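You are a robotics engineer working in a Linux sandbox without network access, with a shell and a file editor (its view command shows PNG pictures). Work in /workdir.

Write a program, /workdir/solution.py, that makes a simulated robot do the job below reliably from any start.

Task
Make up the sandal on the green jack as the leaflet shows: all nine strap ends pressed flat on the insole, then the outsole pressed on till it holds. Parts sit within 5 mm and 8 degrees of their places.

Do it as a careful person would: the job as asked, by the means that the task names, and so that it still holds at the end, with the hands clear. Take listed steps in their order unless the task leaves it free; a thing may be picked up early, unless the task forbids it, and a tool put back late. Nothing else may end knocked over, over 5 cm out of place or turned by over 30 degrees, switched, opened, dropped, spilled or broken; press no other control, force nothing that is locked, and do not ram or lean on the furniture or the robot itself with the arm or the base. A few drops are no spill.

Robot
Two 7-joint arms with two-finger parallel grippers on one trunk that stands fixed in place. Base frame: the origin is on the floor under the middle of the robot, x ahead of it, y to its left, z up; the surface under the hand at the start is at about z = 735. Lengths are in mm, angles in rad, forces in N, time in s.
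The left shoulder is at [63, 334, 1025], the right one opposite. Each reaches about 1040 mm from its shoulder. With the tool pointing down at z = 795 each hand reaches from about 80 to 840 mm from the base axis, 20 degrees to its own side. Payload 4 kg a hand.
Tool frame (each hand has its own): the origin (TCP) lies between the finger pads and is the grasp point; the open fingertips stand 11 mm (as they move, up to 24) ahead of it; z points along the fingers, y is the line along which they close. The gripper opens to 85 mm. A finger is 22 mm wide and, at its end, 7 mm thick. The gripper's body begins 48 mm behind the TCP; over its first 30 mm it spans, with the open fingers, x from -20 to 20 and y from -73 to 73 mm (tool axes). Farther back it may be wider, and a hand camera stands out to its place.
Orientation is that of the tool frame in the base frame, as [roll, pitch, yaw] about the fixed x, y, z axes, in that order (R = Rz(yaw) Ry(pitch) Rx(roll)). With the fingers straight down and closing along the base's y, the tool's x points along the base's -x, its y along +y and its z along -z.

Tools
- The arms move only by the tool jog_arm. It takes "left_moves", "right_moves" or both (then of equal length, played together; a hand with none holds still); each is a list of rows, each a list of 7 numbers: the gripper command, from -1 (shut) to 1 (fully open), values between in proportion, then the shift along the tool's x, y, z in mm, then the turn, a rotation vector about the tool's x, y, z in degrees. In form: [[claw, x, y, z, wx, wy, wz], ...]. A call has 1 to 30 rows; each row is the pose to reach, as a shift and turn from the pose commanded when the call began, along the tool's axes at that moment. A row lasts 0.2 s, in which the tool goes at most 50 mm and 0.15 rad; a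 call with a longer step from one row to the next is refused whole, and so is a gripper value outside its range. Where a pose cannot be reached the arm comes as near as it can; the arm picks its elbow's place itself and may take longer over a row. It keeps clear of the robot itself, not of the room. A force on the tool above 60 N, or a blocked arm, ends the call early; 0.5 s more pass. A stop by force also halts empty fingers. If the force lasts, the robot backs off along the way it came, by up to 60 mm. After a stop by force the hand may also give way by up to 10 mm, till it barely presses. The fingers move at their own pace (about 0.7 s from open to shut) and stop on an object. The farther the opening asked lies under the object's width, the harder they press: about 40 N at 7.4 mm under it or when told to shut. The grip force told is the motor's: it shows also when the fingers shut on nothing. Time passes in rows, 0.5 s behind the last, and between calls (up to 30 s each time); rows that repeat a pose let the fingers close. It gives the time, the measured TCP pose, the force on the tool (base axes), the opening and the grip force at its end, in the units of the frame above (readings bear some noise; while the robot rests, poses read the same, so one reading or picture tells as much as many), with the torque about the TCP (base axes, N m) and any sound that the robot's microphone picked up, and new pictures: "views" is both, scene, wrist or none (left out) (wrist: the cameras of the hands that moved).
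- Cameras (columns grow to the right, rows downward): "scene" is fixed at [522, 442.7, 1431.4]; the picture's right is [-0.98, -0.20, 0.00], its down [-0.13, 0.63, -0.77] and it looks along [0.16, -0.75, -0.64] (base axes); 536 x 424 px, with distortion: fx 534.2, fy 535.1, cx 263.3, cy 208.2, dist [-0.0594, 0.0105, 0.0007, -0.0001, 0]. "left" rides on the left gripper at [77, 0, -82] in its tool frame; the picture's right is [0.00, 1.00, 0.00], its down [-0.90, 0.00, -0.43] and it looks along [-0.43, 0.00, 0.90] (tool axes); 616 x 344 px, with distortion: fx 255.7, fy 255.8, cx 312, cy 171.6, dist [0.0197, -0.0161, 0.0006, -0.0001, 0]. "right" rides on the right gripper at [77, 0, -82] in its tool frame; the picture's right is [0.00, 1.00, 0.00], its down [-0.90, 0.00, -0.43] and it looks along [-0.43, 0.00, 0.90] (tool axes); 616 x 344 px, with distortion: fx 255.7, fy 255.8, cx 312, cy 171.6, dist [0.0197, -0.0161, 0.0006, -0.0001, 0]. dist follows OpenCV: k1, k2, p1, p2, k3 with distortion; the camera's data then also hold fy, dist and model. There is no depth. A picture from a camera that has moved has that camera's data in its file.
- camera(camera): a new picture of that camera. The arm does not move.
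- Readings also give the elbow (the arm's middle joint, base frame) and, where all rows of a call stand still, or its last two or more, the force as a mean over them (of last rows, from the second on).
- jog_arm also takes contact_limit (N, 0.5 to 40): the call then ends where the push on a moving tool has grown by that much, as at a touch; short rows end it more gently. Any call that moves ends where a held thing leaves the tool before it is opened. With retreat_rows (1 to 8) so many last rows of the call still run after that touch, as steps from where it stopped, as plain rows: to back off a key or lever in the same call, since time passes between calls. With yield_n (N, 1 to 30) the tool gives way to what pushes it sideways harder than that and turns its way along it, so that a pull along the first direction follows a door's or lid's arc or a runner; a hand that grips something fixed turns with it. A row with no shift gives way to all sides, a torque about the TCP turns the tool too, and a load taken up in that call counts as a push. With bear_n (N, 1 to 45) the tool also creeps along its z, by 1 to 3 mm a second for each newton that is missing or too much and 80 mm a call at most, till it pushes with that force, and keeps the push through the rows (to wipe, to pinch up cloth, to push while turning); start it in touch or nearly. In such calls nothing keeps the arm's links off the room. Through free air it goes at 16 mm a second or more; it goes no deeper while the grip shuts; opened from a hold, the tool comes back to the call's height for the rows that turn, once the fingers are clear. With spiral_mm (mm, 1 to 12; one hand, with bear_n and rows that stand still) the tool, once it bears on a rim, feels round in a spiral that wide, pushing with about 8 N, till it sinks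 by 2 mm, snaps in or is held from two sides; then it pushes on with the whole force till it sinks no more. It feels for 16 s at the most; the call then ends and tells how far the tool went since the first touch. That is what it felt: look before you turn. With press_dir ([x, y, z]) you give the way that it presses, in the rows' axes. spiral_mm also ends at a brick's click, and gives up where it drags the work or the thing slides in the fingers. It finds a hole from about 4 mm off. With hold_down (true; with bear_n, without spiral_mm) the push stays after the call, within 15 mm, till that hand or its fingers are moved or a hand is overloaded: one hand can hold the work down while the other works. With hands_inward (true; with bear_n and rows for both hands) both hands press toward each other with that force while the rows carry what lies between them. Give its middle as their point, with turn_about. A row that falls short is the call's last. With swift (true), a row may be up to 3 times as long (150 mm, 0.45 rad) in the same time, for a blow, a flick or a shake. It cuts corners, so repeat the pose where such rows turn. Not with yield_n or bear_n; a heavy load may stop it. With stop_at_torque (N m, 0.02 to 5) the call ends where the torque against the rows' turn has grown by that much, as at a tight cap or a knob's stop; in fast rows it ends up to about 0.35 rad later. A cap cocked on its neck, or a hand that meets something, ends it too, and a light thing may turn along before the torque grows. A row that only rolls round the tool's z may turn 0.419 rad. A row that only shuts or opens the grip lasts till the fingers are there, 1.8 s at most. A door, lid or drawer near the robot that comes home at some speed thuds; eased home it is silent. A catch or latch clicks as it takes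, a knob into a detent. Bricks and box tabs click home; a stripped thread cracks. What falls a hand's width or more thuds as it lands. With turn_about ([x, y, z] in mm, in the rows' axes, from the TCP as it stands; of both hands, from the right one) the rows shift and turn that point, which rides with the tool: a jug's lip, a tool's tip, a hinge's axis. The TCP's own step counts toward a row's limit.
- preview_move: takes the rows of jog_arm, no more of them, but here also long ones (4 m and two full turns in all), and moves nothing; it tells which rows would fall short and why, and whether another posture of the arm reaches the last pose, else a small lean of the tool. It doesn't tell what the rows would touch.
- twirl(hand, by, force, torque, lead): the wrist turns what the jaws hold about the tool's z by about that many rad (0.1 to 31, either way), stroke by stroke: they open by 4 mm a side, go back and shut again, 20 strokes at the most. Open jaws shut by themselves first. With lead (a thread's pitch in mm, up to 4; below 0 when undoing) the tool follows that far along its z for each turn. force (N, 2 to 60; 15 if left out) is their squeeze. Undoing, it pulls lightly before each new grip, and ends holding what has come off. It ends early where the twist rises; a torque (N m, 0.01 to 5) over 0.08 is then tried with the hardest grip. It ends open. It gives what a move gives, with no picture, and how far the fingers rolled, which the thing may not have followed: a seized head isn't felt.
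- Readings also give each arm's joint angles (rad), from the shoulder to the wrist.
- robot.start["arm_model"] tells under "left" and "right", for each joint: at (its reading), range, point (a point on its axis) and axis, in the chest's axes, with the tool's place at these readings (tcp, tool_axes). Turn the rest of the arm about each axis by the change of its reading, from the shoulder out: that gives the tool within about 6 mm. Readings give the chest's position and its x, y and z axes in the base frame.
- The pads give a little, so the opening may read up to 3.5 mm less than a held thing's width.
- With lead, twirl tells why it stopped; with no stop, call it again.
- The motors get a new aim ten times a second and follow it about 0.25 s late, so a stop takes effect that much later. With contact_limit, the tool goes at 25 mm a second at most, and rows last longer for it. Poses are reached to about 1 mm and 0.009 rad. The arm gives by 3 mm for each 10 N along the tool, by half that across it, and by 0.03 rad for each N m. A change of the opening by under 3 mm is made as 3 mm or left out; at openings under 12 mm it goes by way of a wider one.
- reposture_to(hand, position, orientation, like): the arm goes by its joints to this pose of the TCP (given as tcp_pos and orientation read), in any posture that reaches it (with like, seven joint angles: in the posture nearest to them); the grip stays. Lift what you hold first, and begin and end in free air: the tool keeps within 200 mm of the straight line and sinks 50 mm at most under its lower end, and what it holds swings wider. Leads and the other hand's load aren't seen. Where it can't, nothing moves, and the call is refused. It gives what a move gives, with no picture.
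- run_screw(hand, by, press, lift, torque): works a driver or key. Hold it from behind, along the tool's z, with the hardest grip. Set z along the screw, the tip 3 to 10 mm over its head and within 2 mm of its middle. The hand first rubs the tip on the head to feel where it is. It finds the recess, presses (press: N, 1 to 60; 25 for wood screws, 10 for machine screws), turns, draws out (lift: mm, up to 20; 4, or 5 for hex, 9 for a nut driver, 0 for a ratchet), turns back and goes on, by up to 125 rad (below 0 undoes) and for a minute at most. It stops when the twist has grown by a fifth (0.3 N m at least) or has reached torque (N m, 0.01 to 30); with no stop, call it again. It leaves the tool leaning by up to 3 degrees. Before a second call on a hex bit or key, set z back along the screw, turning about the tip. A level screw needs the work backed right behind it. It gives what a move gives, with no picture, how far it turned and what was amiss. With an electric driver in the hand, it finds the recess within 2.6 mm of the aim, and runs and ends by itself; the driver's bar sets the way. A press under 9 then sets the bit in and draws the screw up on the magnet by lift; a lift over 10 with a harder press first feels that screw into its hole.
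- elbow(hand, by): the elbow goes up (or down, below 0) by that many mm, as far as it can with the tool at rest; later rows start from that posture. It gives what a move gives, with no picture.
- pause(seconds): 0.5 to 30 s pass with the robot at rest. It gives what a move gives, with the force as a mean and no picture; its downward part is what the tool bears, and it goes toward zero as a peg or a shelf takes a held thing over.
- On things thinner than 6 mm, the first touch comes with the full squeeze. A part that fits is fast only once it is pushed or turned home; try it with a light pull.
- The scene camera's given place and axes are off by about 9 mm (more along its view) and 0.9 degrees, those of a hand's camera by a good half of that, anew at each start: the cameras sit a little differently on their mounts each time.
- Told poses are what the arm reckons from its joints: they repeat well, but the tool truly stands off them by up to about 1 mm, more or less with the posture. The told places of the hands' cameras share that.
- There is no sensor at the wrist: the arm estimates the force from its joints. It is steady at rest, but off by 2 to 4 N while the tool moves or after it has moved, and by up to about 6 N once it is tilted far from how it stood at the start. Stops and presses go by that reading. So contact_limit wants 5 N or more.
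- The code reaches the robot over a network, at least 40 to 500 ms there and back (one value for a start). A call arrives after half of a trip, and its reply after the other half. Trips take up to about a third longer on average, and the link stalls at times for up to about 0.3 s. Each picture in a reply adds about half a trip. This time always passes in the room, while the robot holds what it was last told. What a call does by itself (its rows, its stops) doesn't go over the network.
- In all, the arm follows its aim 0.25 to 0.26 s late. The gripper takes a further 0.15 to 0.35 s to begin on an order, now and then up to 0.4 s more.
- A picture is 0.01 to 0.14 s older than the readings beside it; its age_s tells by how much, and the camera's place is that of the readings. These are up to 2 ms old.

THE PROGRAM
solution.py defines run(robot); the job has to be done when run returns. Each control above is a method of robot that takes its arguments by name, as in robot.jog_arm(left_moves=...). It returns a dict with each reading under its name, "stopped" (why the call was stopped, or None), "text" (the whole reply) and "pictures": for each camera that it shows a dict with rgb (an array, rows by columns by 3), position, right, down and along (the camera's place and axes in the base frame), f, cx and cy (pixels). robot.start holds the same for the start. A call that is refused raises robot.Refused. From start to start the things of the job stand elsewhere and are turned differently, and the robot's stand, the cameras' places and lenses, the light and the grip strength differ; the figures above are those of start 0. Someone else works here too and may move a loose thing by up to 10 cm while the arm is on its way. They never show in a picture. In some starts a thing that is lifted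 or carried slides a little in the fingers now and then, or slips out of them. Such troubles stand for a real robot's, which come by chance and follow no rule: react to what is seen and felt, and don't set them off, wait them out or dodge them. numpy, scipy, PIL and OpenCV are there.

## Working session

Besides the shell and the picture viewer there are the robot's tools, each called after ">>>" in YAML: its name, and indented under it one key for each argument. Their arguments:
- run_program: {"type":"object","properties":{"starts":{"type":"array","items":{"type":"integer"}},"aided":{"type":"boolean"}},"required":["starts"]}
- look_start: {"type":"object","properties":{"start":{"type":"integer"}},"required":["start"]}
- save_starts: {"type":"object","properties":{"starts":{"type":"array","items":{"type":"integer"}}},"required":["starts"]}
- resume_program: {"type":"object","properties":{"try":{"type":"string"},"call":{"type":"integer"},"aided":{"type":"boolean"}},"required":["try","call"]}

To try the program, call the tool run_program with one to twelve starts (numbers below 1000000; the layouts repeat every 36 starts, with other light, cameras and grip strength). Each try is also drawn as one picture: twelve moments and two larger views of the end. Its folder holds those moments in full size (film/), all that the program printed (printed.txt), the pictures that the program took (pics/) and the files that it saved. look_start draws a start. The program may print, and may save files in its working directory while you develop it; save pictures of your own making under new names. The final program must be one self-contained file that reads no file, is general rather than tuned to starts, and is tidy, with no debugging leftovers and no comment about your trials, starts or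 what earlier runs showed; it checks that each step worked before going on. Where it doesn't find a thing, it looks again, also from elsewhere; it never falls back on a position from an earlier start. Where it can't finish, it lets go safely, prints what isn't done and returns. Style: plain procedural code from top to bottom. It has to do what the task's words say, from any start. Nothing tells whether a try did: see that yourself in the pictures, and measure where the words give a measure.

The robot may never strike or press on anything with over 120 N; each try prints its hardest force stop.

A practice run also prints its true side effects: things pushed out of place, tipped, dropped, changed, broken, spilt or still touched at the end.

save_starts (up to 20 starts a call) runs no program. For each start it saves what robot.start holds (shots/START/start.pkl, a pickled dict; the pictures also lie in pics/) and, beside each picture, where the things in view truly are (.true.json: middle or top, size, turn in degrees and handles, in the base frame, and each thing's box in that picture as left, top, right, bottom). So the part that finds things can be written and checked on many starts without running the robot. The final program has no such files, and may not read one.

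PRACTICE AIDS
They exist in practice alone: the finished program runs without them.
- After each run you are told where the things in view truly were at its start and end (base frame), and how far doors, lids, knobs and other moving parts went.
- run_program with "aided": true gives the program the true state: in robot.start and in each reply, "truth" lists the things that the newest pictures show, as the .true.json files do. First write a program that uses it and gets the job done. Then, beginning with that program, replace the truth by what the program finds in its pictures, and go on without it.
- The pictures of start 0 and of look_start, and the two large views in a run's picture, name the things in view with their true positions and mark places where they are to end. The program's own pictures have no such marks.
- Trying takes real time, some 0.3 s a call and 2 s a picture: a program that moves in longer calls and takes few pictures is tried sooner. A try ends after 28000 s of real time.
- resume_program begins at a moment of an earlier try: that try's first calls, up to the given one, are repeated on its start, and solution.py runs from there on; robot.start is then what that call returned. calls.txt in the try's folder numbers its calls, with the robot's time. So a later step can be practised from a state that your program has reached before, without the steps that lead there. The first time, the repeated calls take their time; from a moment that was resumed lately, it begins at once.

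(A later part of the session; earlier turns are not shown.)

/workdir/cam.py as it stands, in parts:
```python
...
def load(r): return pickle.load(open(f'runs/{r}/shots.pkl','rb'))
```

```bash
cd /workdir && cat p/h_press.py p/i_run.py hook.py lg.sh mk.sh plantest.py
```

```text
# ---------------------------------------------------------------------------- pressing

TIP_EDGE = (-11, 0, fingertip(0))  # the shut fingertips' edge that is lowest when the hand leans


def presser(points):
    """A hand that reaches the points with its shut fingers leaning toward its shoulder, and
    its pose when the fingertips' edge is at the origin."""
    options = []
    for hand, lean in product(HANDS, (15, 22, 30, 38)):
        x, y, _ = np.mean(points, 0) - shoulder(hand)
        pose = frame(angles=(0, -lean, np.degrees(np.arctan2(y, x)))) @ pointing_down((0, 0, 0), 180)
        pose = pose @ frame(np.negative(TIP_EDGE))
        cost = strain(hand, [frame(point) @ pose for point in points]).max()
        options.append((cost + lean / 8 + np.hypot(x, y) / 200, hand, pose))
    return min(options, key=lambda option: option[0])[1:]


def fold(hand, stance, strap, height):
    """Sweeps a strap's end inward with the fingertips and presses it down to a height over its fold."""
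    upper, (hinge, out, across) = world["poses"]["upper"], strap_axes(strap)
    out, across = upper[:3, :3] @ out, upper[:3, :3] @ across
    height -= np.interp(hinge[0], (20, 60), (0, 2))  # the last gives a little toward the toe
    hinge = carry(upper, hinge) - 3 * across * (across @ stance[:3, 0])
    tips = carry(stance, hand_hull(0))
    start = (tips[tips[:, 2] < 15] @ -out).max() + 14

    def at(outward, up):
        return frame(hinge + outward * out + (0, 0, up)) @ stance

    return (move(hand, at(start, 24), step=25) and move(hand, at(start, 6), step=8, hold=1)
            and move(hand, at(-8.5, 6), step=5) and move(hand, at(-8.5, height), step=2, hold=3)
            and move(hand, at(-8.5, 24), step=10))


def lies_flat(strap, views):
    """Whether a strap's end covers the insole's yellow rim, and shows its edges there."""
    upper = world["poses"]["upper"]
    spots = carry(upper, strap_axes(strap)[0] + np.outer((0.65, 0.75), strap_end(strap, True)))
    yellow = np.hstack([colours_at(view, "yellow", spots) for view in views])
    flat, standing = [sum(edge_hits(view, carry(upper, end_edges(strap, way))).sum() for view in views)
                      for way in (True, False)]
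    return len(yellow) > 0 and yellow.mean() < 0.4 and flat > 0.7 * standing


def fold_ends():
    """Folds eight ends and then the ninth. Those that spring back are pressed again, deeper."""
    hand, stance = presser([carry(world["poses"]["upper"], strap_axes(strap)[0]) + (20, 0, 24) for strap in STRAPS])
    see_with(hand)
    heights, folded = {strap: [0.5, -1.5, -4, -7] for strap in STRAPS}, []
    while True:
        views = close_views(hand, raised(world["poses"]["upper"], FOLD_Z), 190)
        world["shapes"]["upper"] = upper_shape(folded)
        world["poses"]["upper"] = refine(world["shapes"]["upper"], world["poses"]["upper"], views,
                                         (3, 3, 1, 0.5, 0.5, 2), COARSE[2:], things_but("upper"))
        folded = [strap for strap in STRAPS if lies_flat(strap, views)]
        if folded == STRAPS:
            world["shapes"]["upper"] = upper_shape(folded)
            return hand
        travel(hand, frame(carry(world["poses"]["upper"], (0, 0, FOLD_Z + 35))) @ stance, gap=0)
        for strap in [strap for strap in STRAPS[:8] if strap not in folded] or STRAPS[8:]:
            if not (heights[strap] and fold(hand, stance, strap, heights[strap].pop(0))):
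                raise RuntimeError(f"strap end {STRAPS.index(strap) + 1} does not stay flat")
            folded.append(strap)


def press_outsole(force, seconds):
    """Bears on the outsole's cross. The arm gives way outward, so the push aims a little inward."""
    cross = carry(world["poses"]["outsole"], (-12, 0, 7))
    hand, stance = presser([cross + (0, 0, 30)])
    park(other(hand))
    touch = frame(cross) @ stance
    travel(hand, raised(touch, 20), gap=0)
    settle(hand, raised(touch, 10))
    move(hand, raised(touch, -8), step=2, contact_limit=5)
    push = unit(0.17 * unit((shoulder(hand) - cross) * (1, 1, 0)) - (0, 0, 1))
    move(hand, hold=round(seconds / 0.2) - 1, bear_n=force, press_dir=(push @ tool(hand)[:3, :3]).tolist())
    move(hand, frame(-push * (20 + 0.8 * force)) @ tool(hand), step=10)


def outsole_holds(hand, views):
    """Lifts the outsole a little, while the other hand's camera sees whether the upper comes along."""
    hand, grasp = choose_grasp("outsole", world["poses"]["outsole"], hand)
    if hand is None or not grip(hand, "outsole", grasp, views):
        return False
    watcher, upper, shape = other(hand), world["poses"]["upper"], world["shapes"]["upper"]
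    rest = tool(hand)
    before = look(watcher, upper[:3, 3], 300, (55 if watcher == "right" else -55, 0, 0))
    move(hand, raised(rest, 7), step=2, hold=3)
    after = snap(watcher)
    move(hand, raised(rest, -1), step=2, hold=1, contact_limit=8)
    let_go(hand, JAWS["outsole"][2])
    park(watcher)
    upper = refine(shape, upper, [before], (2, 2, 2, 1, 1, 1), FINE, things_but("upper"))
    scores = [agreement(shape, raised(upper, height), [after], things_but("upper")) for height in range(9)]
    return np.argmax(scores) > 2


def bond():
    hand = hand_for("outsole")
    locate("insole", hand)
    for force in (40, 45, 45):
        hand = place("outsole", hand)
        press_outsole(force, 6)
        if outsole_holds(hand, locate("outsole", hand)):
            return
    raise RuntimeError("the outsole does not hold")


# ----------------------------------------------------------------------------- the job

def begin(robot):
    start = robot.start
    world.update(robot=robot, reading=start, arm=start["arm_model"], chest=np.array(start["chest position"]),
                 grip=dict.fromkeys(HANDS, 1.0), held={}, poses={}, jack={},
                 mount_error=dict.fromkeys(HANDS, np.eye(4)),
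                 grasps={name: list(grasps(name)) for name in ORDER}, failed={name: [] for name in ORDER})
    world["mount"] = {hand: inv(tool(hand)) @ camera_pose(start["pictures"][hand]) for hand in HANDS}
    world["shapes"] = dict(jack=jack_shape(), upper=upper_shape(), last=last_shape(), insole=insole_shape(),
                           outsole=outsole_shape())


def clear_off():
    for hand in list(world["held"]):
        put_back(hand)
    for hand in HANDS:
        park(hand)


def run(robot):
    begin(robot)
    to_do = ["upper on the jack", "last on the pin", "insole on the last", "strap ends flat", "outsole pressed on"]
    try:
        find_jack()
        free_insole()
        for name in ("upper", "last", "insole"):
            place(name, hand_for(name))
            to_do.pop(0)
        hand = fold_ends()
        to_do.pop(0)
        place("insole", hand, 1.6)
        bond()
        print("The sandal is made up.")
    except (RuntimeError, robot.Refused) as trouble:
        print(f"Stopped: {trouble}. Not done: {', '.join(to_do)}.")
    try:
        clear_off()
    except (RuntimeError, robot.Refused) as trouble:
        print(f"The hands could not be taken away: {trouble}.")


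# ===== practice hook =====
import pickle, sys, traceback, time, copy
np.set_printoptions(precision=1, suppress=True, linewidth=200)
LOG = dict(calls=[], events=[], n=0, truth={})
NAMES = dict(upper='moulded upper', last='drilled last', insole='cemented insole', outsole='filled outsole')
ORD = 'first second third fourth fifth sixth seventh eighth ninth'.split()
TXT = open('log.txt', 'w')
def six(M): return np.r_[M[:3, 3], Rotation.from_matrix(M[:3, :3]).as_euler('xyz', degrees=True)]
def say(*a): print(LOG['n'], '%.0fs' % world['reading']['time'], *a, file=TXT, flush=True)
def where():
    return '/'.join(f.name for f in traceback.extract_stack() if f.name in globals() and f.name not in ('run', 'where', 'move', '_run'))
class Spy:
    def __init__(s, r): s.r = r; s.start = r.start; s.Refused = r.Refused
    def __getattr__(s, k):
        def f(**kw):
            try: r = getattr(s.r, k)(**kw)
            except s.Refused as e: say('REFUSED', k, e); raise
            LOG['n'] += 1
            if r.get('truth'):
                LOG['truth'] = {t['name']: t for t in r['truth']}
            e = dict(n=LOG['n'], kind=k, where=where(), kw={a: b for a, b in kw.items()}, reply={a: b for a, b in r.items() if a not in ('pictures', 'truth')})
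            if r.get('pictures'):
                e['pics'] = {h: dict(p, rgb=cv2.imencode('.png', p['rgb'])[1]) for h, p in r['pictures'].items()}
                e['truth'] = LOG['truth']; e['reading'] = {a: b for a, b in world['reading'].items() if a not in ('pictures', 'truth')}
                e['world'] = copy.deepcopy({a: world[a] for a in ('mount', 'mount_error', 'jack', 'poses', 'held', 'grip')})
            LOG['calls'].append(e)
            if k == 'jog_arm':
                h = 'left' if 'left_moves' in kw else 'right'
                if r['stopped'] or r.get('sound') or 'bear_n' in kw: say('  ', e['where'], h, 'stop:', (r['stopped'] or '')[11:80], 'sound:', r.get('sound'), 'F', r[h + '_force'], 'at', r[h + '_tcp_pos'], 'gap', r[h + '_finger_gap'])
            return r
        return f
def true_pose(n, T=None):
    T = T or LOG['truth']
    if NAMES[n] not in T: return None
    t = T[NAMES[n]]; M = frame(t['centre'], (0, 0, t['yaw']))
    if n == 'upper':
        A = [(0, 0, 0)]; B = [t['centre']]
        for o, s in zip(ORD, STRAPS):
            if o + ' strap end' in T: A.append((s[0], s[1], 34.5)); B.append(T[o + ' strap end']['pivot'])
        if len(A) > 3:
            A, B = np.array(A), np.array(B); M[:3, :3] = Rotation.align_vectors(B - B.mean(0), A - A.mean(0))[0].as_matrix(); M[:3, 3] = B.mean(0) - M[:3, :3] @ A.mean(0)
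    return M
def err(n, P):
    T = true_pose(n)
    return '' if T is None else f"err {six(inv(T) @ P)} tilt {LOG['truth'][NAMES[n]]['tilt']}"
def rel(P): return six(inv(world['poses']['jack']) @ P)
def state():
    return ' '.join(f"{n[0]}{rel(true_pose(n))[[0, 1, 2, 5]]}" for n in ORDER if true_pose(n) is not None and norm(rel(true_pose(n))[:2]) < 40) + ' ' + str([LOG['truth'].get(o + ' strap end', {}).get('now') for o in ORD])
def wrap(name, after):
    g = globals()[name]
    def w(*a, **k):
        r = g(*a, **k)
        try: after(r, *a, **k)
        except Exception: say('hook', traceback.format_exc())
        return r
    globals()[name] = w
_agreement = agreement
def agreement(*a, **k):
    LOG['score'] = _agreement(*a, **k); return LOG['score']
wrap('search', lambda r, n, *a: say('search', n, '%.2f' % r[0], six(r[1]), err(n, r[1]) if n != 'jack' else ''))
wrap('measure', lambda r, n, *a: say('measure', n, '%.2f' % r[0], 'rel', rel(r[1]), err(n, r[1])))
wrap('calibrate', lambda r, h, *a: say('calibrate', h, six(r)[[0, 1, 5]], six(world['mount_error'][h])))
wrap('choose_grasp', lambda r, n, *a, **k: say('grasp', n, r[0], None if r[0] is None else desc(r[1])))
def desc(g):
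    G = g['taken']; return 'roll %.0f pitch %.0f yaw %.0f flip %d cost %.1f' % (np.degrees(np.arcsin(G[2,1])), np.degrees(np.arctan(G[2,0]/G[2,2])), np.degrees(np.arctan(-G[0,1]/(G[1,1]+1e-9))), G[0,0]<0, g['cost'])
wrap('put_back', lambda r, *a: say('PUT BACK'))
wrap('stopover', lambda r, *a: say('STOPOVER', six(r)))
wrap('grip', lambda r, h, n, *a: say('grip', n, h, r, 'score %.2f' % LOG['score'], 'gap', gap_of(h)))
wrap('look_at_held', lambda r, h: say('held', r, '%.2f' % LOG.get('best', 0), 'gap', gap_of(h), 'rel', rel(tool(h) @ world['held'][h][1]), err(world['held'][h][0], tool(h) @ world['held'][h][1])))
wrap('lay', lambda r, *a: say('lay', r))
wrap('slide', lambda r, *a: say('slid'))
wrap('place', lambda r, n, *a: say('PLACED', n, state()))
wrap('presser', lambda r, *a: say('presser', r[0], six(r[1])[3:]))
wrap('fold', lambda r, h, st, s, d: (not r or d != .5) and say('fold', STRAPS.index(s), d, r))
def _flat(r, s, views):
    t = LOG['truth'].get(ORD[STRAPS.index(s)] + ' strap end', {}).get('now')
    if t is not None and (abs(t) < 10) != r: say('WRONG FLAT', STRAPS.index(s), r, t)
wrap('lies_flat', _flat)
wrap('fold_ends', lambda r, *a: say('FOLDED', state()))
wrap('outsole_holds', lambda r, *a: say('HOLDS', r, state()))
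wrap('best_of', lambda r, *a: LOG.update(best=r[0]))
_run = run
def run(robot):
    try: _run(Spy(robot))
    finally:
        say('END', state() if 'jack' in world['poses'] else '', 'cpu', time.process_time())
        pickle.dump(LOG['calls'], open('calls.pkl', 'wb'))
#!/bin/bash
# short log: only the unusual
for d in /workdir/runs/$1_start*; do echo "== $(basename $d) $(cat $d/printed.txt | tail -1 | cut -c1-120)"; python3 - $d <<'P'
import sys,re
L=open(sys.argv[1]+'/log.txt').read().split('\n')
out=[]
for l in L:
    w=l.split()
    if len(w)<3: continue
    k=w[2]
    if k=='grip': out.append(f"{w[0]}:{w[3][0]}{w[4][0]}{'+' if w[5]=='True' else '-FAIL'}")
    elif k=='held':
        if w[3]!='True' or float(w[4])<.45: out.append(f"held{w[3][0]}{w[4]}")
    elif k=='lay' and w[3]=='False': out.append('LAYFAIL')
    elif k in('slid','PUT','STOPOVER','WRONG','REFUSED','hook'): out.append(k)
    elif k=='fold': out.append(f'f{w[3]}@{w[4]}')
    elif k=='HOLDS': out.append('HOLDS'+w[3])
    elif k=='measure' and float(w[4])<.3: out.append(f'{w[0]}:low-{w[3][0]}')
    elif 'stop:' in l and 'force on the tool changed' not in l and 'stop:  sound' not in l: out.append(f"{w[0]}:STOP({l.split('): ')[1][:24] if '): ' in l else l})")
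    elif k=='END': out.append(re.sub(r'\s+',' ',re.sub(r'\[(0\.2|None|, )*\]','',l.split('cpu')[0])))
print(' '.join(out))
P
done
#!/bin/bash
cd /workdir; cat p/*.py "$@" > solution.py; python -m py_compile solution.py && wc -l solution.py
import glob,pickle,time,sys,json,os
for f in sorted(glob.glob('/workdir/p/[a-e]_*.py')): exec(compile(open(f).read(),f,'exec'))
np.set_printoptions(precision=1,suppress=True,linewidth=170)
ORD='first second third fourth fifth sixth seventh eighth ninth'.split()
def six(M): return np.r_[M[:3,3],Rotation.from_matrix(M[:3,:3]).as_euler('xyz',degrees=True)]
world['shapes']=dict(jack=jack_shape(),upper=upper_shape(),last=last_shape(),insole=insole_shape(),outsole=outsole_shape())
t=time.time(); world['grasps']={n:list(grasps(n)) for n in ORDER}; world['failed']={n:[] for n in ORDER}
NAMES=dict(upper='moulded upper',last='drilled last',insole='cemented insole',outsole='filled outsole')
def true_pose(T,n):
    t=T[NAMES[n]]; M=frame(t['centre'],(0,0,t['yaw']))
    if n=='upper' and t['tilt']:
        A=[(0,0,0)];B=[t['centre']]
        for o,s in zip(ORD,STRAPS):
            if o+' strap end' in T: A.append((s[0],s[1],34.5)); B.append(T[o+' strap end']['pivot'])
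        if len(A)<3: return None
        A,B=np.array(A),np.array(B); M[:3,:3]=Rotation.align_vectors(B-B.mean(0),A-A.mean(0))[0].as_matrix(); M[:3,3]=B.mean(0)-M[:3,:3]@A.mean(0)
    return M
UP=[upper_shape(),upper_shape(STRAPS)]
def desc(g):
    G=g['taken']; return 'roll %.0f pitch %.0f yaw %.0f flip %d cost %.1f'%(np.degrees(np.arcsin(G[2,1])),np.degrees(np.arctan(G[2,0]/G[2,2])),np.degrees(np.arctan(-G[0,1]/(G[1,1]+1e-9))),G[0,0]<0,g['cost'])
def layouts():
    L={}
    for r in ['019_start0','019_start5']+['020_start%d'%s for s in (1,4,9,16,20,23,31,32,34,10)]:
        T=pickle.load(open(f'runs/{r}/shots.pkl','rb'))[-1]; J=pickle.load(open(f'runs/{r}/cal.pkl','rb'))[1]['right']
        L[int(r.split('start')[1])]=dict(jack=J,**{n:true_pose(T,n) for n in ORDER})
    return L
st=pickle.load(open('shots/0/start.pkl','rb')); world['arm']=st['arm_model']; world['chest']=np.array(st['chest position'])
if not os.path.exists('layouts.pkl'): pickle.dump(layouts(),open('layouts.pkl','wb'))
L=pickle.load(open('layouts.pkl','rb'))
if __name__=='__main__':
    print('grasps',time.time()-t)
    for s in map(int,sys.argv[1:]) if sys.argv[1:] else sorted(L):
        world['poses']=dict(L[s]); J=L[s]['jack']
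        for n in ORDER:
            world['shapes']['upper']=UP[n=='outsole']
            if n.endswith('sole'):
                t=time.time(); P=world['poses'][n]; S=J@SEATS[n]; h,g=choose_grasp(n,S); t=time.time()-t
                print(s,n,six(P)[[0,1,5]],h,'' if h is None else (desc(g),strain(h,[P@g['taken'],S@g['held']]),'risk %.1f t %.1f'%(risk(n,P,g['taken'],g['opening']),t)))
            world['poses'][n]=J@SEATS[n]
```

```bash
cd /workdir && cat p/b_shapes.py p/c_see.py
```

```text
# ------------------------------------------------------------------------------ shapes
# A shape has edges (point and tangent), a skin (mesh lines with normals, for the outlines of
# round parts), a voxel grid of its material with the distances to it, some points of its
# hull, and spots that show its colour.

ROOM = 15  # distances are told up to this

JACK_BOXES = [
    (-88.4, 88.4, -43.7, 43.7, 0, 14), (-71.8, 16.3, -28.5, 28.5, 14, 49.8),
    (-44.4, -2.9, -29, -23.2, 49.8, 56.7), (-44.4, -2.9, 23.2, 29, 49.8, 56.7),
    (-68.5, -61, -17.8, 17.8, 49.8, 56.7), (41.3, 54.7, -11.6, 11.6, 14, 73.1),
    (30.3, 41.9, -42.7, -36.3, 14, 105.4), (30.3, 41.9, 36.3, 42.7, 14, 105.4)]
JACK_BOLT = [80.2, 35.9, 17.7, 5.0]
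HAND_BOXES = [(-20, 20, -40, 40, -78, -48), (-10, 10, -69, 69, -101, -62), (-55, 38, -40, 40, -150, -78),
              (38, 102, -16, 16, -112, -74), (40, 82, -48, 48, -180, -145), (-42, 42, -42, 42, -309, -150)]
FINGER_LINES = [
    [(-10.5, 42.6, -22), (-10.5, 42.6, 4)], [(-6, 42.5, 11.5), (6, 42.5, 11.5)],
    [(11, 44.2, -24), (11, 44.2, 8)], [(11, 49.3, -24), (11, 49.3, -8)],
    [(11, 45, -25.7), (11, 48.5, -25.7)], [(11, 43.5, 11.4), (11, 48, 11.4)]]

# An outline is its heel x, its toe x, and values of y round it from the toe on.
SOLE = [-71.3, 71.7, 7.2, 14.9, 20.7, 24.7, 27.3, 29.0, 29.3, 26.2, 20.6, 18.2, 20.2, 21.4, 19.9, 16.9, 12.6, 6.8,
        -0.3, -7.5, -13.2, -17.4, -20.5, -22.5, -23.2, -23.6, -25.8, -28.9, -29.6, -26.0, -19.9, -13.4, -7.1, -0.5]
LAST_LEVELS = [-31.5, -14, 0, 12, 24, 31.5]
LAST_CONE = [
    [-56.4, 3.8, -1.4, 6.4, 9.8, 11.6, 11.7, 11.3, 9.7, 5.6, -1.5, -8.3, -11.5, -12.8, -12.9, -12.6, -11.9, -8.9],
    [-63.7, 13.5, -0.1, 11.4, 16.2, 18.2, 18.8, 17.9, 14.5, 9.2, -0.4, -10.5, -16.4, -19.2, -20.0, -20.6, -18.3, -12.1],
    [-69.2, 36.6, 0.9, 14.5, 20.9, 22.5, 21.9, 22.3, 19.3, 12.4, -0.2, -13.3, -20.5, -24.0, -25.0, -25.2, -21.8, -13.6],
    [-72.2, 65.7, 6.8, 19.9, 26.0, 26.9, 17.7, 17.6, 19.9, 12.3, -0.6, -13.1, -20.9, -22.9, -26.0, -29.3, -21.9, -7.8]]
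LAST_INSETS = [-0.5, 2.2]
INSOLE_RIM = [0.3, 12.0]
OUTSOLE_LEVELS = [-7, -6.9, -3, 0, 3, 5.5, 6.9, 7]
OUTSOLE_INSETS = [10, 5, -1, -3.5, -3.9, -2.9, -1, 5]

CUP_LEVELS = [-33.9, -22.4, -11.0]
CUP_RINGS = [
    [[5.2, 1.3], [1.6, 10.5], [-10.3, 17.1], [-26.9, 18.6], [-44.0, 16.3], [-56.2, 11.2],
     [-60.1, 1.6], [-56.4, -7.6], [-44.4, -13.5], [-27.4, -14.4], [-10.3, -13.5], [1.6, -7.7]],
    [[14.8, 1.6], [9.6, 13.8], [-5.9, 21.7], [-26.5, 23.2], [-46.7, 20.1], [-60.9, 12.2],
     [-66.2, 1.1], [-61.0, -9.5], [-46.5, -17.2], [-26.6, -21.4], [-5.9, -19.0], [9.6, -11.0]],
    [[18.3, 1.2], [12.9, 17.5], [-3.8, 27.0], [-26.5, 26.4], [-48.3, 26.0], [-65.6, 15.8],
     [-70.5, 1.8], [-66.3, -12.2], [-50.4, -22.6], [-26.6, -26.0], [-2.6, -23.9], [12.6, -14.5]]]
VAMP_RIM = [[-1.7, -27.3], [20.5, -30.2], [40.6, -26.1], [55.1, -18.1], [70.5, -2.9], [72.4, 10.2],
            [69.3, 22.7], [51.0, 32.3], [31.2, 34.6], [17.4, 33.5], [-2.6, 25.4]]
VAMP_REAR = [[3.0, -26.0, 3.8], [12.0, -20.5, 0.8], [25.0, -10.6, -2.9], [28.3, 2.0, -0.4],
             [24.9, 13.3, -1.9], [12.0, 23.1, -0.4], [2.2, 26.3, 4.1]]
VAMP_KEEL = [[45.3, 3.7, 1.3], [62.5, 8.5, 5.6]]
VAMP_TOP, FOLD_Z = 17.0, 34.5
# Straps in the leaflet's order: x and y of the fold, outward heading, width, end's length, foot z.
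STRAPS = [(10.1, 33.9, 90, 12.3, 14.3, 14.5), (33, 34, 87, 12.3, 14.3, 14.5), (56.9, 30, 71, 12.3, 14.3, 14.5),
          (72.7, 9.7, 0, 12.3, 14.3, 14.5), (60, -13.6, -50, 12.3, 14.3, 14.5), (40, -26.5, -65, 12.3, 14.3, 14.5),
          (17.2, -30.6, -90, 12.3, 14.3, 14.5), (-26.2, -25.3, -90, 14.4, 17.7, -13), (-26.1, 28, 90, 14.4, 17.7, -13)]


def line(a, b, spacing=3.0):
    a, b = np.array(a, float), np.array(b, float)
    n = max(1, round(norm(b - a) / spacing))
    return np.c_[a + np.outer((np.arange(n) + 0.5) / n, b - a), np.tile(unit(b - a), (n, 1))]


def curve(points, closed=True):
    along = np.roll(points, -1, 0) - np.roll(points, 1, 0) if closed else np.gradient(points, axis=0)
    return np.c_[points, unit(along)]


def spline(knots, n, closed=False):
    knots = np.array(knots, float)
    if closed:
        loop = np.concatenate([knots, knots[:1]])
        return CubicSpline(np.arange(len(loop)), loop, bc_type="periodic")(np.arange(n) * len(knots) / n)
    return CubicSpline(np.arange(len(knots)), knots)(np.linspace(0, len(knots) - 1, n))


def circle(x, y, z, radius, n):
    a = np.arange(n) * 2 * np.pi / n
    return curve(np.c_[x + radius * np.cos(a), y + radius * np.sin(a), np.full(n, z)])


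def outline(numbers, z, n):
    heel, toe = numbers[:2]
    x = (heel + toe) / 2 + (toe - heel) / 2 * np.cos(np.arange(n) * 2 * np.pi / n)
    return np.c_[x, spline(numbers[2:], n, True), np.full(n, z)]


def inset(points, by, closed=True):
    return points + by * np.cross((0, 0, 1), curve(points, closed)[:, 3:])


def skin_of(net):
    normals = unit(np.cross(np.gradient(net, axis=1), np.gradient(net, axis=0)))
    return np.concatenate([net, normals], -1)


def mesh_lines(net):
    """Pairs of neighbouring points of a net, with their normals."""
    skin = skin_of(net)
    return np.concatenate([np.stack(pair, 2).reshape(-1, 2, 6)
                           for pair in ((skin[1:], skin[:-1]), (skin[::2, 1:], skin[::2, :-1]))])


def loft_fill(net):
    """Material inside a stack of outlines."""
    net = np.array([inset(ring, 0.8) for ring in net[1:-1]])
    across = np.roll(net[:, ::-1], 1, 1)
    return np.concatenate([net + (across - net) * u for u in np.linspace(0, 0.5, 40)]).reshape(-1, 3)


def box_edges(x0, x1, y0, y1, z0, z1):
    corners = [(x0, y0), (x1, y0), (x1, y1), (x0, y1), (x0, y0)]
    edges = [line((*a, z), (*b, z), 5) for a, b in zip(corners, corners[1:]) for z in (z0, z1)]
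    return np.vstack(edges + [line((*a, z0), (*a, z1), 6) for a in corners[:4]])


def box_fill(*box):
    steps = [np.arange(low + 0.7, high - 0.5, 0.9) for low, high in zip(box[::2], box[1::2])]
    return np.stack(np.meshgrid(*steps), -1).reshape(-1, 3)


def box_hull(box, spacing):
    steps = [np.linspace(low, high, 2 + int((high - low) / spacing)) for low, high in zip(box[::2], box[1::2])]
    points = np.stack(np.meshgrid(*steps), -1).reshape(-1, 3)
    return points[((points == box[::2]) | (points == box[1::2])).any(1)]


def make_shape(edges, fill, skin=np.zeros((0, 2, 6)), colour=None, spots=None):
    corner = fill.min(0) - ROOM
    cells = np.round(fill - corner).astype(int)
    grid = np.zeros(cells.max(0) + ROOM + 1, bool)
    grid[tuple(cells.T)] = True
    distance = distance_transform_edt(~grid).astype(np.float32)
    hull = np.argwhere(distance == 1) + corner
    return dict(edges=np.vstack(edges), skin=skin, grid=grid, corner=corner, distance=distance,
                hull=hull[::1 + len(hull) // 700], colour=colour, spots=spots)


def jack_shape():
    x, y, z, radius = JACK_BOLT
    bolts = [circle(a * x, b * y, z, radius, 10) for a in (-1, 1) for b in (-1, 1)]
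    spots = np.array([(x, y, 50 if x < 16 else 14) for x in (-50, -40, -10, 5, 62, 70) for y in (-16, 0, 16)])
    return make_shape([box_edges(*box) for box in JACK_BOXES] + bolts,
                      np.vstack([box_fill(*box) for box in JACK_BOXES]), colour="green", spots=spots)


def last_shape():
    def net(n, levels):
        rings = [outline(numbers, z, n) for numbers, z in zip(LAST_CONE, LAST_LEVELS)]
        rings += [inset(outline(SOLE, z, n), by) for by, z in zip(LAST_INSETS, LAST_LEVELS[4:])]
        return PchipInterpolator(LAST_LEVELS, rings)(np.linspace(LAST_LEVELS[0], LAST_LEVELS[-1], levels))

    coarse = net(120, 30)
    return make_shape([curve(coarse[-1]), curve(coarse[0])[::3]], loft_fill(net(300, 75)), mesh_lines(coarse),
                      "wood", inset(coarse[-1], 8)[::5])


def insole_shape():
    top = outline(SOLE, 2, 90)
    return make_shape([curve(inset(top, by)) for by in INSOLE_RIM],
                      loft_fill([outline(SOLE, z, 300) for z in range(-2, 3)]),
                      colour="yellow", spots=inset(top, 6.5)[::3])


def outsole_shape(squeeze=1.0):
    def net(n, levels):
        rings = [inset(outline(SOLE, z, n), np.interp(z, OUTSOLE_LEVELS, OUTSOLE_INSETS)) for z in levels]
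        return np.array(rings) * (1, squeeze, 1)

    return make_shape([np.zeros((0, 6))], loft_fill(net(300, np.linspace(-7, 7, 17))),
                      mesh_lines(net(120, OUTSOLE_LEVELS)), "white", net(30, [7])[0])


def strap_axes(strap):
    """Fold point, outward direction and crosswise direction of a strap."""
    x, y, heading = strap[:3]
    out = np.array([np.cos(np.radians(heading)), np.sin(np.radians(heading)), 0])
    return np.array([x, y, FOLD_Z]), out, np.cross((0, 0, 1), out)


def strap_end(strap, flat):
    """From the fold to the tip of a strap's end, lying flat or standing open."""
    return strap[4] * (-strap_axes(strap)[1] if flat else 0.574 * strap_axes(strap)[1] + (0, 0, 0.819))


def end_edges(strap, flat):
    fold, _, across = strap_axes(strap)
    tip, half = fold + strap_end(strap, flat), across * strap[3] / 2
    corners = [fold - half, tip - 0.7 * half, tip + 0.7 * half, fold + half]
    return np.vstack([line(a, b, 2.5) for a, b in zip(corners, corners[1:])])


def upper_shape(folded=()):
    def cup(n, levels):
        return spline([np.c_[spline(ring, n, True), np.full(n, z)] for ring, z in zip(CUP_RINGS, CUP_LEVELS)], levels)

    def vamp(n, m):
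        sides = spline(rim, 2 * n - 1)
        right, left = sides[:n, None], sides[::-1][:n, None]
        keel = spline([rear[4], *VAMP_KEEL, rim[5]], n)[:, None]
        u, middle = np.linspace(0, np.pi, m)[:, None], (right + left) / 2
        net = middle + (right - left) / 2 * np.cos(u) + (keel - middle) * np.sin(u) ** 0.8
        return (net + (spline(rear, m) - net[0]) * np.linspace(1, 0, n)[:, None, None] ** 3)[:-1]

    rim = np.c_[VAMP_RIM, np.full(len(VAMP_RIM), VAMP_TOP)]
    rear = np.vstack([rim[0], VAMP_REAR, rim[-1]])
    low, high = cup(72, 2)
    edges = [curve(high), curve(inset(high, 1.6)), curve(low)[::2], curve(inset(low, 1.6))[::2],
             curve(spline(rim, 60), False), curve(inset(spline(rim, 60), 1.9, False), False),
             curve(spline(rear, 30), False)]
    walls = np.vstack([*skin_of(cup(400, 50)), *skin_of(vamp(130, 200)[:, ::-1])])
    fill, spots = [walls[:, :3] - depth * walls[:, 3:] for depth in (0.7, 1.4)], []
    u, v = [a.reshape(-1, 1) for a in np.meshgrid(np.linspace(0, 1, 70), np.linspace(-0.9, 0.9, 22))]
    for strap in STRAPS:
        fold, out, across = strap_axes(strap)
        half, foot = across * strap[3] / 2, np.array([*fold[:2], strap[5]])
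        end = strap_end(strap, strap in folded)
        edges += [line(p - half, p + half, 4) for p in (foot, fold)] + [end_edges(strap, strap in folded)]
        edges += [line(foot + side, fold + side, 3.5) for side in (-half, half)]
        for thick, up in ((-0.4 * out, 0), (0.4 * out, 1.0 * (strap in folded))):
            fill += [foot + (fold - foot) * u + v * half + thick,
                     fold + end * u + v * half * (1 - 0.3 * u) + thick + (0, 0, up)]
        spots += [(foot + fold) / 2, (foot + 4 * fold) / 5]
    skin = np.vstack([mesh_lines(cup(60, 10)), mesh_lines(vamp(20, 24)[:, ::-1])])
    return make_shape(edges, np.vstack(fill), skin, "pale", np.array(spots))


# ------------------------------------------------------------------------------ seeing

def camera_pose(picture):
    pose = frame(picture["position"])
    axes = np.c_[picture["right"], picture["down"], picture["along"]]
    pose[:3, :3] = Rotation.from_matrix(axes).as_matrix()
    return pose


def make_view(hand, picture, gap):
    lens = np.array([[picture["f"], 0, picture["cx"]], [0, picture.get("fy", picture["f"]), picture["cy"]], [0, 0, 1]])
    size = picture["rgb"].shape[1::-1]
    maps = cv2.initUndistortRectifyMap(lens, np.array(picture.get("dist", np.zeros(5))), None, lens, size, cv2.CV_32FC1)
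    tone = cv2.GaussianBlur(12 * np.sqrt(picture["rgb"].astype(np.float32) + 4), (0, 0), 0.6)
    tone = cv2.remap(tone, *maps, cv2.INTER_CUBIC, borderMode=cv2.BORDER_REPLICATE)
    told = camera_pose(picture)
    return dict(hand=hand, lens=lens, tone=tone, told=told, tool=told @ inv(world["mount"][hand]), gap=gap)


def eye_of(view):
    return view["told"] @ world["mount_error"][view["hand"]]


def project(view, points):
    """Pixels of points in the base frame, and the points in the camera's frame."""
    local = carry(inv(eye_of(view)), points)
    depth = np.maximum(local[..., 2:], 1.0)
    return local[..., :2] / depth * view["lens"][[0, 1], [0, 1]] + view["lens"][:2, 2], local


def fingertip(gap):
    """How far the fingertips stand ahead of the TCP at an opening."""
    return np.interp(gap, [0, 14, 27, 42, 60, 72, 85], [24.0, 23.9, 23.2, 21.6, 18.6, 15.6, 11.4])


def finger_boxes(gap):
    """Each finger's pad, its back and its link, as boxes in the tool frame."""
    y, z = gap / 2, fingertip(gap)
    boxes = [(-11, 11, y, y + 7.5, z - 38, z), (-8, 8, y + 2, y + 12, z - 45, z - 4),
             (-14, 14, y + 1, y + 30, z - 70, z - 39)]
    return boxes + [(x0, x1, -y1, -y0, z0, z1) for x0, x1, y0, y1, z0, z1 in boxes]


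def open_pixels(view):
    """The pixels that no finger covers."""
    key = world["mount_error"][view["hand"]].tobytes()
    if view.get("key") != key:
        free = np.zeros(view["tone"].shape[:2], np.uint8)
        free[3:-3, 3:-3] = 1
        for box in finger_boxes(view["gap"]):
            corners = np.stack(np.meshgrid(box[:2], box[2:4], box[4:]), -1).reshape(-1, 3)
            hull = cv2.convexHull(project(view, carry(view["tool"], corners))[0].astype(np.int32))
            cv2.fillConvexPoly(free, hull, 0)
        margin = 3 if view["hand"] in world["jack"] else 16
        view.update(key=key, free=cv2.erode(free, np.ones((2 * margin + 1,) * 2, np.uint8)))
    return view["free"]


def sample(image, pixels, method=cv2.INTER_LINEAR):
    pixels = np.asarray(pixels, np.float32)
    if pixels.ndim == 2:
        return sample(image, pixels[None], method)[0] if len(pixels) else image[0, :0]
    return cv2.remap(image, pixels, None, method, borderMode=cv2.BORDER_CONSTANT)


def in_sight(points, eye, things):
    """Which points the eye sees past the things, given as (shape, pose)."""
    seen, toward = np.ones(len(points), bool), unit(eye - points)
    steps = np.r_[np.arange(2.6, 90, 1.1), np.arange(90, 150, 2.0)].astype(np.float32)[:, None]
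    for shape, pose in things:
        rays = carry(inv(pose), np.c_[points, toward][seen]).astype(np.float32)
        cells = (rays[:, None, :3] + (0.5 - shape["corner"]).astype(np.float32) + rays[:, None, 3:] * steps).astype(np.int32)
        index = np.ravel_multi_index(tuple(np.moveaxis(cells, -1, 0)), shape["grid"].shape, mode="clip")
        seen[seen] = ~shape["grid"].ravel()[index].any(1)
    return seen


def edges_seen(shape, pose, eye, others=()):
    """The shape's edges and outline as an eye sees them, in the shape's own frame."""
    skin, local = shape["skin"], carry(inv(pose), eye)
    facing = (skin[..., 3:] * (local - skin[..., :3])).sum(2)
    turning = facing[:, 0] * facing[:, 1] < 0
    share = abs(facing[turning, ::-1]) / abs(facing[turning]).sum(1, keepdims=True)
    rim = (skin[turning] * share[..., None]).sum(1)
    edges = np.vstack([shape["edges"], np.c_[rim[:, :3], unit(np.cross(rim[:, 3:], local - rim[:, :3]))]])
    return edges[in_sight(carry(pose, edges[:, :3]), eye, [(shape, pose), *others])]


def edge_field(tone, blur):
    """Edge strength and direction; the angle is doubled, so both senses count alike."""
    dx, dy = [cv2.Sobel(tone, cv2.CV_32F, *order, scale=1 / 8) for order in ((1, 0), (0, 1))]
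    field = np.dstack([(dx * dx - dy * dy).sum(2), 2 * (dx * dy).sum(2)])
    field /= (dx * dx + dy * dy).sum(2)[..., None] + 12
    return cv2.GaussianBlur(field, (0, 0), blur)


def edge_pixels(view, edges, masked=True):
    """Which edges show in the view, with their pixels and normals there."""
    pixels, local = project(view, edges[:, :3])
    along = project(view, edges[:, :3] + edges[:, 3:])[0] - pixels
    shown = (local[:, 2] > 30) & (norm(along, axis=1) * local[:, 2] > 0.25 * view["lens"][0, 0])
    free = open_pixels(view) if masked else np.ones(view["tone"].shape[:2], np.uint8)
    shown &= sample(free, pixels, cv2.INTER_NEAREST) > 0
    return shown, pixels[shown], unit(along[shown, ::-1] * (1, -1))


def doubled(normals):
    return np.c_[normals[:, 0] ** 2 - normals[:, 1] ** 2, 2 * normals[:, 0] * normals[:, 1]]


def best_shift(view, pixels, normals, reach):
    """The shift of at most reach pixels that lays the edges best on the picture's."""
    steps = np.arange(-reach, reach + 0.1, 1.5)
    shifts = np.stack(np.meshgrid(steps, steps), -1).reshape(-1, 2)
    if "field" not in view:
        view["field"] = edge_field(view["tone"], 1.3)
    score = (sample(view["field"], pixels + shifts[:, None]) * doubled(normals)).sum((1, 2))
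    return shifts[(score * (1 - 0.1 * norm(shifts, axis=1) / reach)).argmax()]


def nearest_edges(view, pixels, normals, reach):
    """For each pixel the offset along its normal to an edge of the picture, and a weight."""
    steps = np.arange(-reach - 1, reach + 1.01, 0.5)
    lines = pixels[:, None] + normals[:, None] * steps[:, None]
    sideways = normals[:, None, ::-1] * (1, -1)
    profile = sum(sample(view["tone"], lines + k * sideways, cv2.INTER_CUBIC) for k in (-1.2, 0, 1.2)) / 3
    slope = norm(profile[:, 2:] - profile[:, :-2], axis=2)
    before, here, after, steps = slope[:, :-2], slope[:, 1:-1], slope[:, 2:], steps[2:-2]
    score = np.where((here >= before) & (here > after), np.minimum(here, 25), 0) * np.exp(-(steps / reach) ** 2)
    best = np.arange(len(pixels)), score.argmax(1)
    bend = np.minimum(before[best] - 2 * here[best] + after[best], -1e-6)
    weight = np.clip((here[best] - 1.5) / 8, 0, 1) * (score[best] > 0)
    return np.where(weight > 0, steps[best[1]] + 0.25 * (before[best] - after[best]) / bend, 0), weight


def edge_equations(view, edges, reach, shift=0, masked=True):
    """Offsets (pixels) from edges in the base frame to the picture's, their weights, and
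    how each offset answers to a move of its point, in the base frame."""
    shown, pixels, normals = edge_pixels(view, edges, masked)
    if len(pixels) < 8:
        return np.zeros(len(edges), bool), np.zeros(0), np.zeros(0), np.zeros((0, 3))
    start = best_shift(view, pixels, normals, shift) if shift else np.zeros(2)
    offset, weight = nearest_edges(view, pixels + start, normals, reach)
    weight /= 1 + (offset / max(0.5, reach / 3)) ** 2
    local = project(view, edges[shown, :3])[1]
    pull = normals * view["lens"][[0, 1], [0, 1]] / local[:, 2:]
    pull = np.c_[pull, -(pull * local[:, :2]).sum(1) / local[:, 2]]
    return shown, offset + normals @ start, weight, pull @ eye_of(view)[:3, :3].T


def twist_rows(points, pull, pose):
    """How the offsets answer to a small shift and turn of the points, along the axes of pose."""
    return np.c_[pull @ pose[:3, :3], np.radians(np.cross(points - pose[:3, 3], pull)) @ pose[:3, :3]]


FREE = (20, 20, 20, 20, 20, 20)
LEVEL = (20, 20, 0.01, 0.005, 0.005, 20)
COARSE = (6, 6, 4, 4, 3, 3, 2, 2, 1.5)
FINE = (3, 3, 2, 2, 1.5, 1.5)


def refine(shape, pose, views, slack=FREE, reaches=COARSE, others=(), shift=0):
    """Moves the pose till the shape's edges lie on the pictures' edges. slack tells how
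    far it may go along and about its own axes."""
    stiffness, gone = np.diag(1 / np.square(slack)), np.zeros(6)
    for k, reach in enumerate(reaches):
        if k % 3 == 0:
            seen = [edges_seen(shape, pose, eye_of(view)[:3, 3], others) for view in views]
        left, right = stiffness.copy(), -stiffness @ gone
        for view, edges in zip(views, seen):
            edges = carry(pose, edges)
            shown, offset, weight, pull = edge_equations(view, edges, reach, shift if k == 0 else 0)
            rows = twist_rows(edges[shown, :3], pull, pose)
            left += rows.T * weight @ rows
            right += rows.T * weight @ offset
        step = np.linalg.solve(left, right)
        gone += step
        pose = pose @ twist(step[:3], step[3:])
    return pose


def colour_share(colour, tone):
    """How well pixels suit a colour, from 0 to 1, whatever the light's strength."""
    red, green, blue = np.moveaxis(np.log(np.maximum(tone, 20)) * 2, -1, 0)
    warm, lemon = red - green, green - blue
    fits = {"green": np.minimum(0.02 - warm, lemon + 0.15) / 0.08,
            "yellow": np.minimum(lemon - 0.55, 0.5 - warm) / 0.15,
            "white": np.minimum(0.3 - abs(red - blue), 0.15 - abs(warm)) / 0.08,
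            "pale": np.minimum(0.85 - abs(red - blue), warm + 0.08) / 0.15,
            "wood": np.minimum(lemon - 0.15, 0.55 - warm) / 0.1}
    return np.clip(fits[colour], 0, 1)


def colours_at(view, colour, points):
    """How well the points that show in the view suit the colour."""
    pixels = project(view, points)[0]
    return colour_share(colour, sample(view["tone"], pixels))[sample(open_pixels(view), pixels, cv2.INTER_NEAREST) > 0]


def edge_hits(view, edges):
    """How well the picture bears out each of the edges that show in it, from 0 to 1."""
    _, pixels, normals = edge_pixels(view, edges)
    if len(pixels) < 4:
        return np.zeros(0)
    if "sharp" not in view:
        view["sharp"] = edge_field(view["tone"], 0.6)
    offset, weight = nearest_edges(view, pixels, normals, 2)
    aligned = (unit(sample(view["sharp"], pixels)) * doubled(normals)).sum(1)
    return np.minimum(3 * weight, 1) * np.exp(-(offset / 1.2) ** 2) * np.clip(aligned, 0, 1)


def agreement(shape, pose, views, others=()):
    """How well the pictures bear out the shape at this pose, from 0 to 1."""
    spots, hits, colours = carry(pose, shape["spots"]), [], []
    for view in views:
        eye = eye_of(view)[:3, 3]
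        hits.append(edge_hits(view, carry(pose, edges_seen(shape, pose, eye, others))))
        colours.append(colours_at(view, shape["colour"], spots[in_sight(spots, eye, others)]))
    hits, colours = np.hstack(hits), np.hstack(colours)
    tint = min(1.0, 0.2 + 1.6 * colours.mean()) if len(colours) else 1.0
    return hits.sum() / (len(hits) + 20) * tint


def hunt(shape, views, lies, middle, reach, cell, count):
    """Likely poses of the shape within reach (x, y) of middle, at any yaw, in any of the
    lies (poses without x, y and yaw). The pictures are laid onto a stack of level planes,
    where the edges that all views agree on add up."""
    half = np.ceil(np.divide(reach, cell)).astype(int)
    rim, layer = int(100 / cell), 2 * cell
    xs, ys = [middle[k] + cell * np.arange(-half[k] - rim, half[k] + rim + 1) for k in (0, 1)]
    ground = np.stack(np.meshgrid(xs, ys), -1)
    templates = []
    for lie in lies:
        edges = carry(lie, edges_seen(shape, lie, lie[:3, 3] + (0, 0, 400)))
        edges = edges[abs(edges[:, 5]) < 0.75]
        templates.append(edges[::1 + len(edges) // 220])
    heights = np.concatenate([edges[:, 2] for edges in templates])
    bins = np.arange(8) * np.pi / 4
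    planes = np.zeros((round(np.ptp(heights) / layer) + 1, 8, len(ys), len(xs)), np.int8)
    for k in np.unique(np.round((heights - heights.min()) / layer).astype(int)):
        points = np.dstack([ground, np.full(ground.shape[:2], heights.min() + k * layer)])
        total, votes = 0, 0.7
        for view in views:
            pixels, local = project(view, points)
            free = cv2.erode(sample(open_pixels(view), pixels, cv2.INTER_NEAREST), np.ones((3, 3), np.uint8))
            weight = free * unit(local)[..., 2].astype(np.float32)
            total = total + edge_field(sample(view["tone"], pixels), 0.5) * weight[..., None]
            votes = votes + weight
        total = total / votes[..., None]
        total = total - cv2.GaussianBlur(total, (0, 0), 2)
        planes[k] = np.moveaxis(total @ [np.cos(bins), np.sin(bins)] * 100, -1, 0)
    windows = np.lib.stride_tricks.sliding_window_view(planes, (2 * half[1] + 1, 2 * half[0] + 1), (2, 3))
    found = []
    for lie, template in zip(lies, templates):
        level = np.round((template[:, 2] - heights.min()) / layer).astype(int)
        for yaw in np.arange(0, 360, 2 * cell):
            turn = frame(angles=(0, 0, yaw))
            edges = carry(turn, template)
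            direction = np.round(np.arctan2(edges[:, 3], -edges[:, 4]) * 8 / np.pi).astype(int) % 8
            column, row = (np.round(edges[:, :2] / cell).astype(int) + rim).T
            score = windows[level, direction, row, column].sum(0, dtype=np.int16) / (len(edges) + 20)
            for _ in range(3):
                row, column = np.unravel_index(score.argmax(), score.shape)
                found.append((score[row, column], xs[column + rim], ys[row + rim], turn @ lie))
                score[max(0, row - 8):row + 9, max(0, column - 8):column + 9] = -1
    poses = []
    for _, x, y, pose in sorted(found, key=lambda hit: -hit[0])[:1500]:
        pose = frame((x, y, 0)) @ pose
        if not any(norm(pose[:3, 3] - other[:3, 3]) < 10 and apart(pose, other)[1] < 20 for other in poses):
            poses.append(pose)
        if len(poses) == count:
            break
    return poses


def finger_edges(side):
    """Edges of one wide open finger in the tool frame."""
    return np.vstack([line(np.multiply(a, (1, side, 1)), np.multiply(b, (1, side, 1)), 1.5) for a, b in FINGER_LINES])


def calibrate(hand, jack, views, blended):
    """Fits the jack's pose and the way the hand's camera sits on its mount, from views of
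    the jack and from a blend of many views, in which only the hand's own fingers are sharp."""
    shape, gone = world["shapes"]["jack"], np.zeros(12)
    world["mount_error"][hand] = np.eye(4)
    for reach, shift in [(4, 20), (4, 14), (4, 8), (3, 0), (3, 0), (2, 0), (2, 0), (1.5, 0), (1.5, 0)]:
        stiffness = np.diag(1 / np.square([*LEVEL, 3, 3, 6, *[0.02 if shift > 10 else 0.3] * 3]))
        left, right = stiffness.copy(), -stiffness @ gone
        sets = [(view, carry(jack, edges_seen(shape, jack, eye_of(view)[:3, 3])), True) for view in views]
        sets += [(blended, carry(blended["tool"], finger_edges(side)), False) for side in (-1, 1)]
        for view, edges, on_jack in sets:
            shown, offset, weight, pull = edge_equations(view, edges, reach, shift, on_jack)
            points = edges[shown, :3]
            rows = np.c_[twist_rows(points, pull, jack) * on_jack, -twist_rows(points, pull, eye_of(view))]
            left += rows.T * weight @ rows
            right += rows.T * weight @ offset
        step = np.linalg.solve(left, right)
        gone += step
        jack = jack @ twist(step[:3], step[3:6])
        world["mount_error"][hand] = twist(gone[6:9], gone[9:])
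    return jack
```

```bash
cd /workdir && ls shots | tr '\n' ' '; ls shots/3 shots/3/pics; python - <<'E'
import json,pickle,numpy as np,glob
L=pickle.load(open('layouts.pkl','rb'))
for s in sorted(L):
    T={}
    for f in glob.glob(f'shots/{s}/pics/*.true.json'):
        d=json.load(open(f))
        for t in (d if isinstance(d,list) else d.get('things',[])): T[t['name']]=t
    if s==0: print([k for k in T if 'strap' not in k])
    J=L[s]['jack']; jy=np.degrees(np.arctan2(J[1,0],J[0,0]))
    print(s,J[:2,3].round(),round(jy,1),[(k,(np.linalg.inv(J)@[*t['centre'],1])[:2].round(),round(t['yaw']-jy)) for k,t in T.items() if 'leaf' in k or 'card' in k])
E
```

```text
0 1 10 11 12 13 14 15 16 17 18 19 2 20 21 22 23 24 25 26 27 28 29 3 30 31 32 33 34 35 36 37 4 5 6 7 8 9 shots/3:
pics
start.pkl

shots/3/pics:
000_left.json
000_left.png
000_left.true.json
000_right.json
000_right.png
000_right.true.json
000_scene.json
000_scene.png
000_scene.true.json
['moulded upper', 'drilled last', 'cemented insole', 'filled outsole', 'left footbed', 'rib rest', 'peg block']
0 [ 653. -213.] -6.0 []
1 [ 620. -123.] 2.3 []
4 [ 664. -123.] 1.4 []
5 [ 608. -204.] -3.3 []
9 [ 616. -215.] 10.2 []
10 [ 623. -158.] 3.9 []
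16 [612. -64.] 7.1 []
20 [ 636. -306.] -8.6 []
23 [ 658. -148.] 9.0 []
31 [ 626. -206.] -3.8 []
32 [748.  55.] 30.5 []
34 [ 659. -239.] -8.8 []
```

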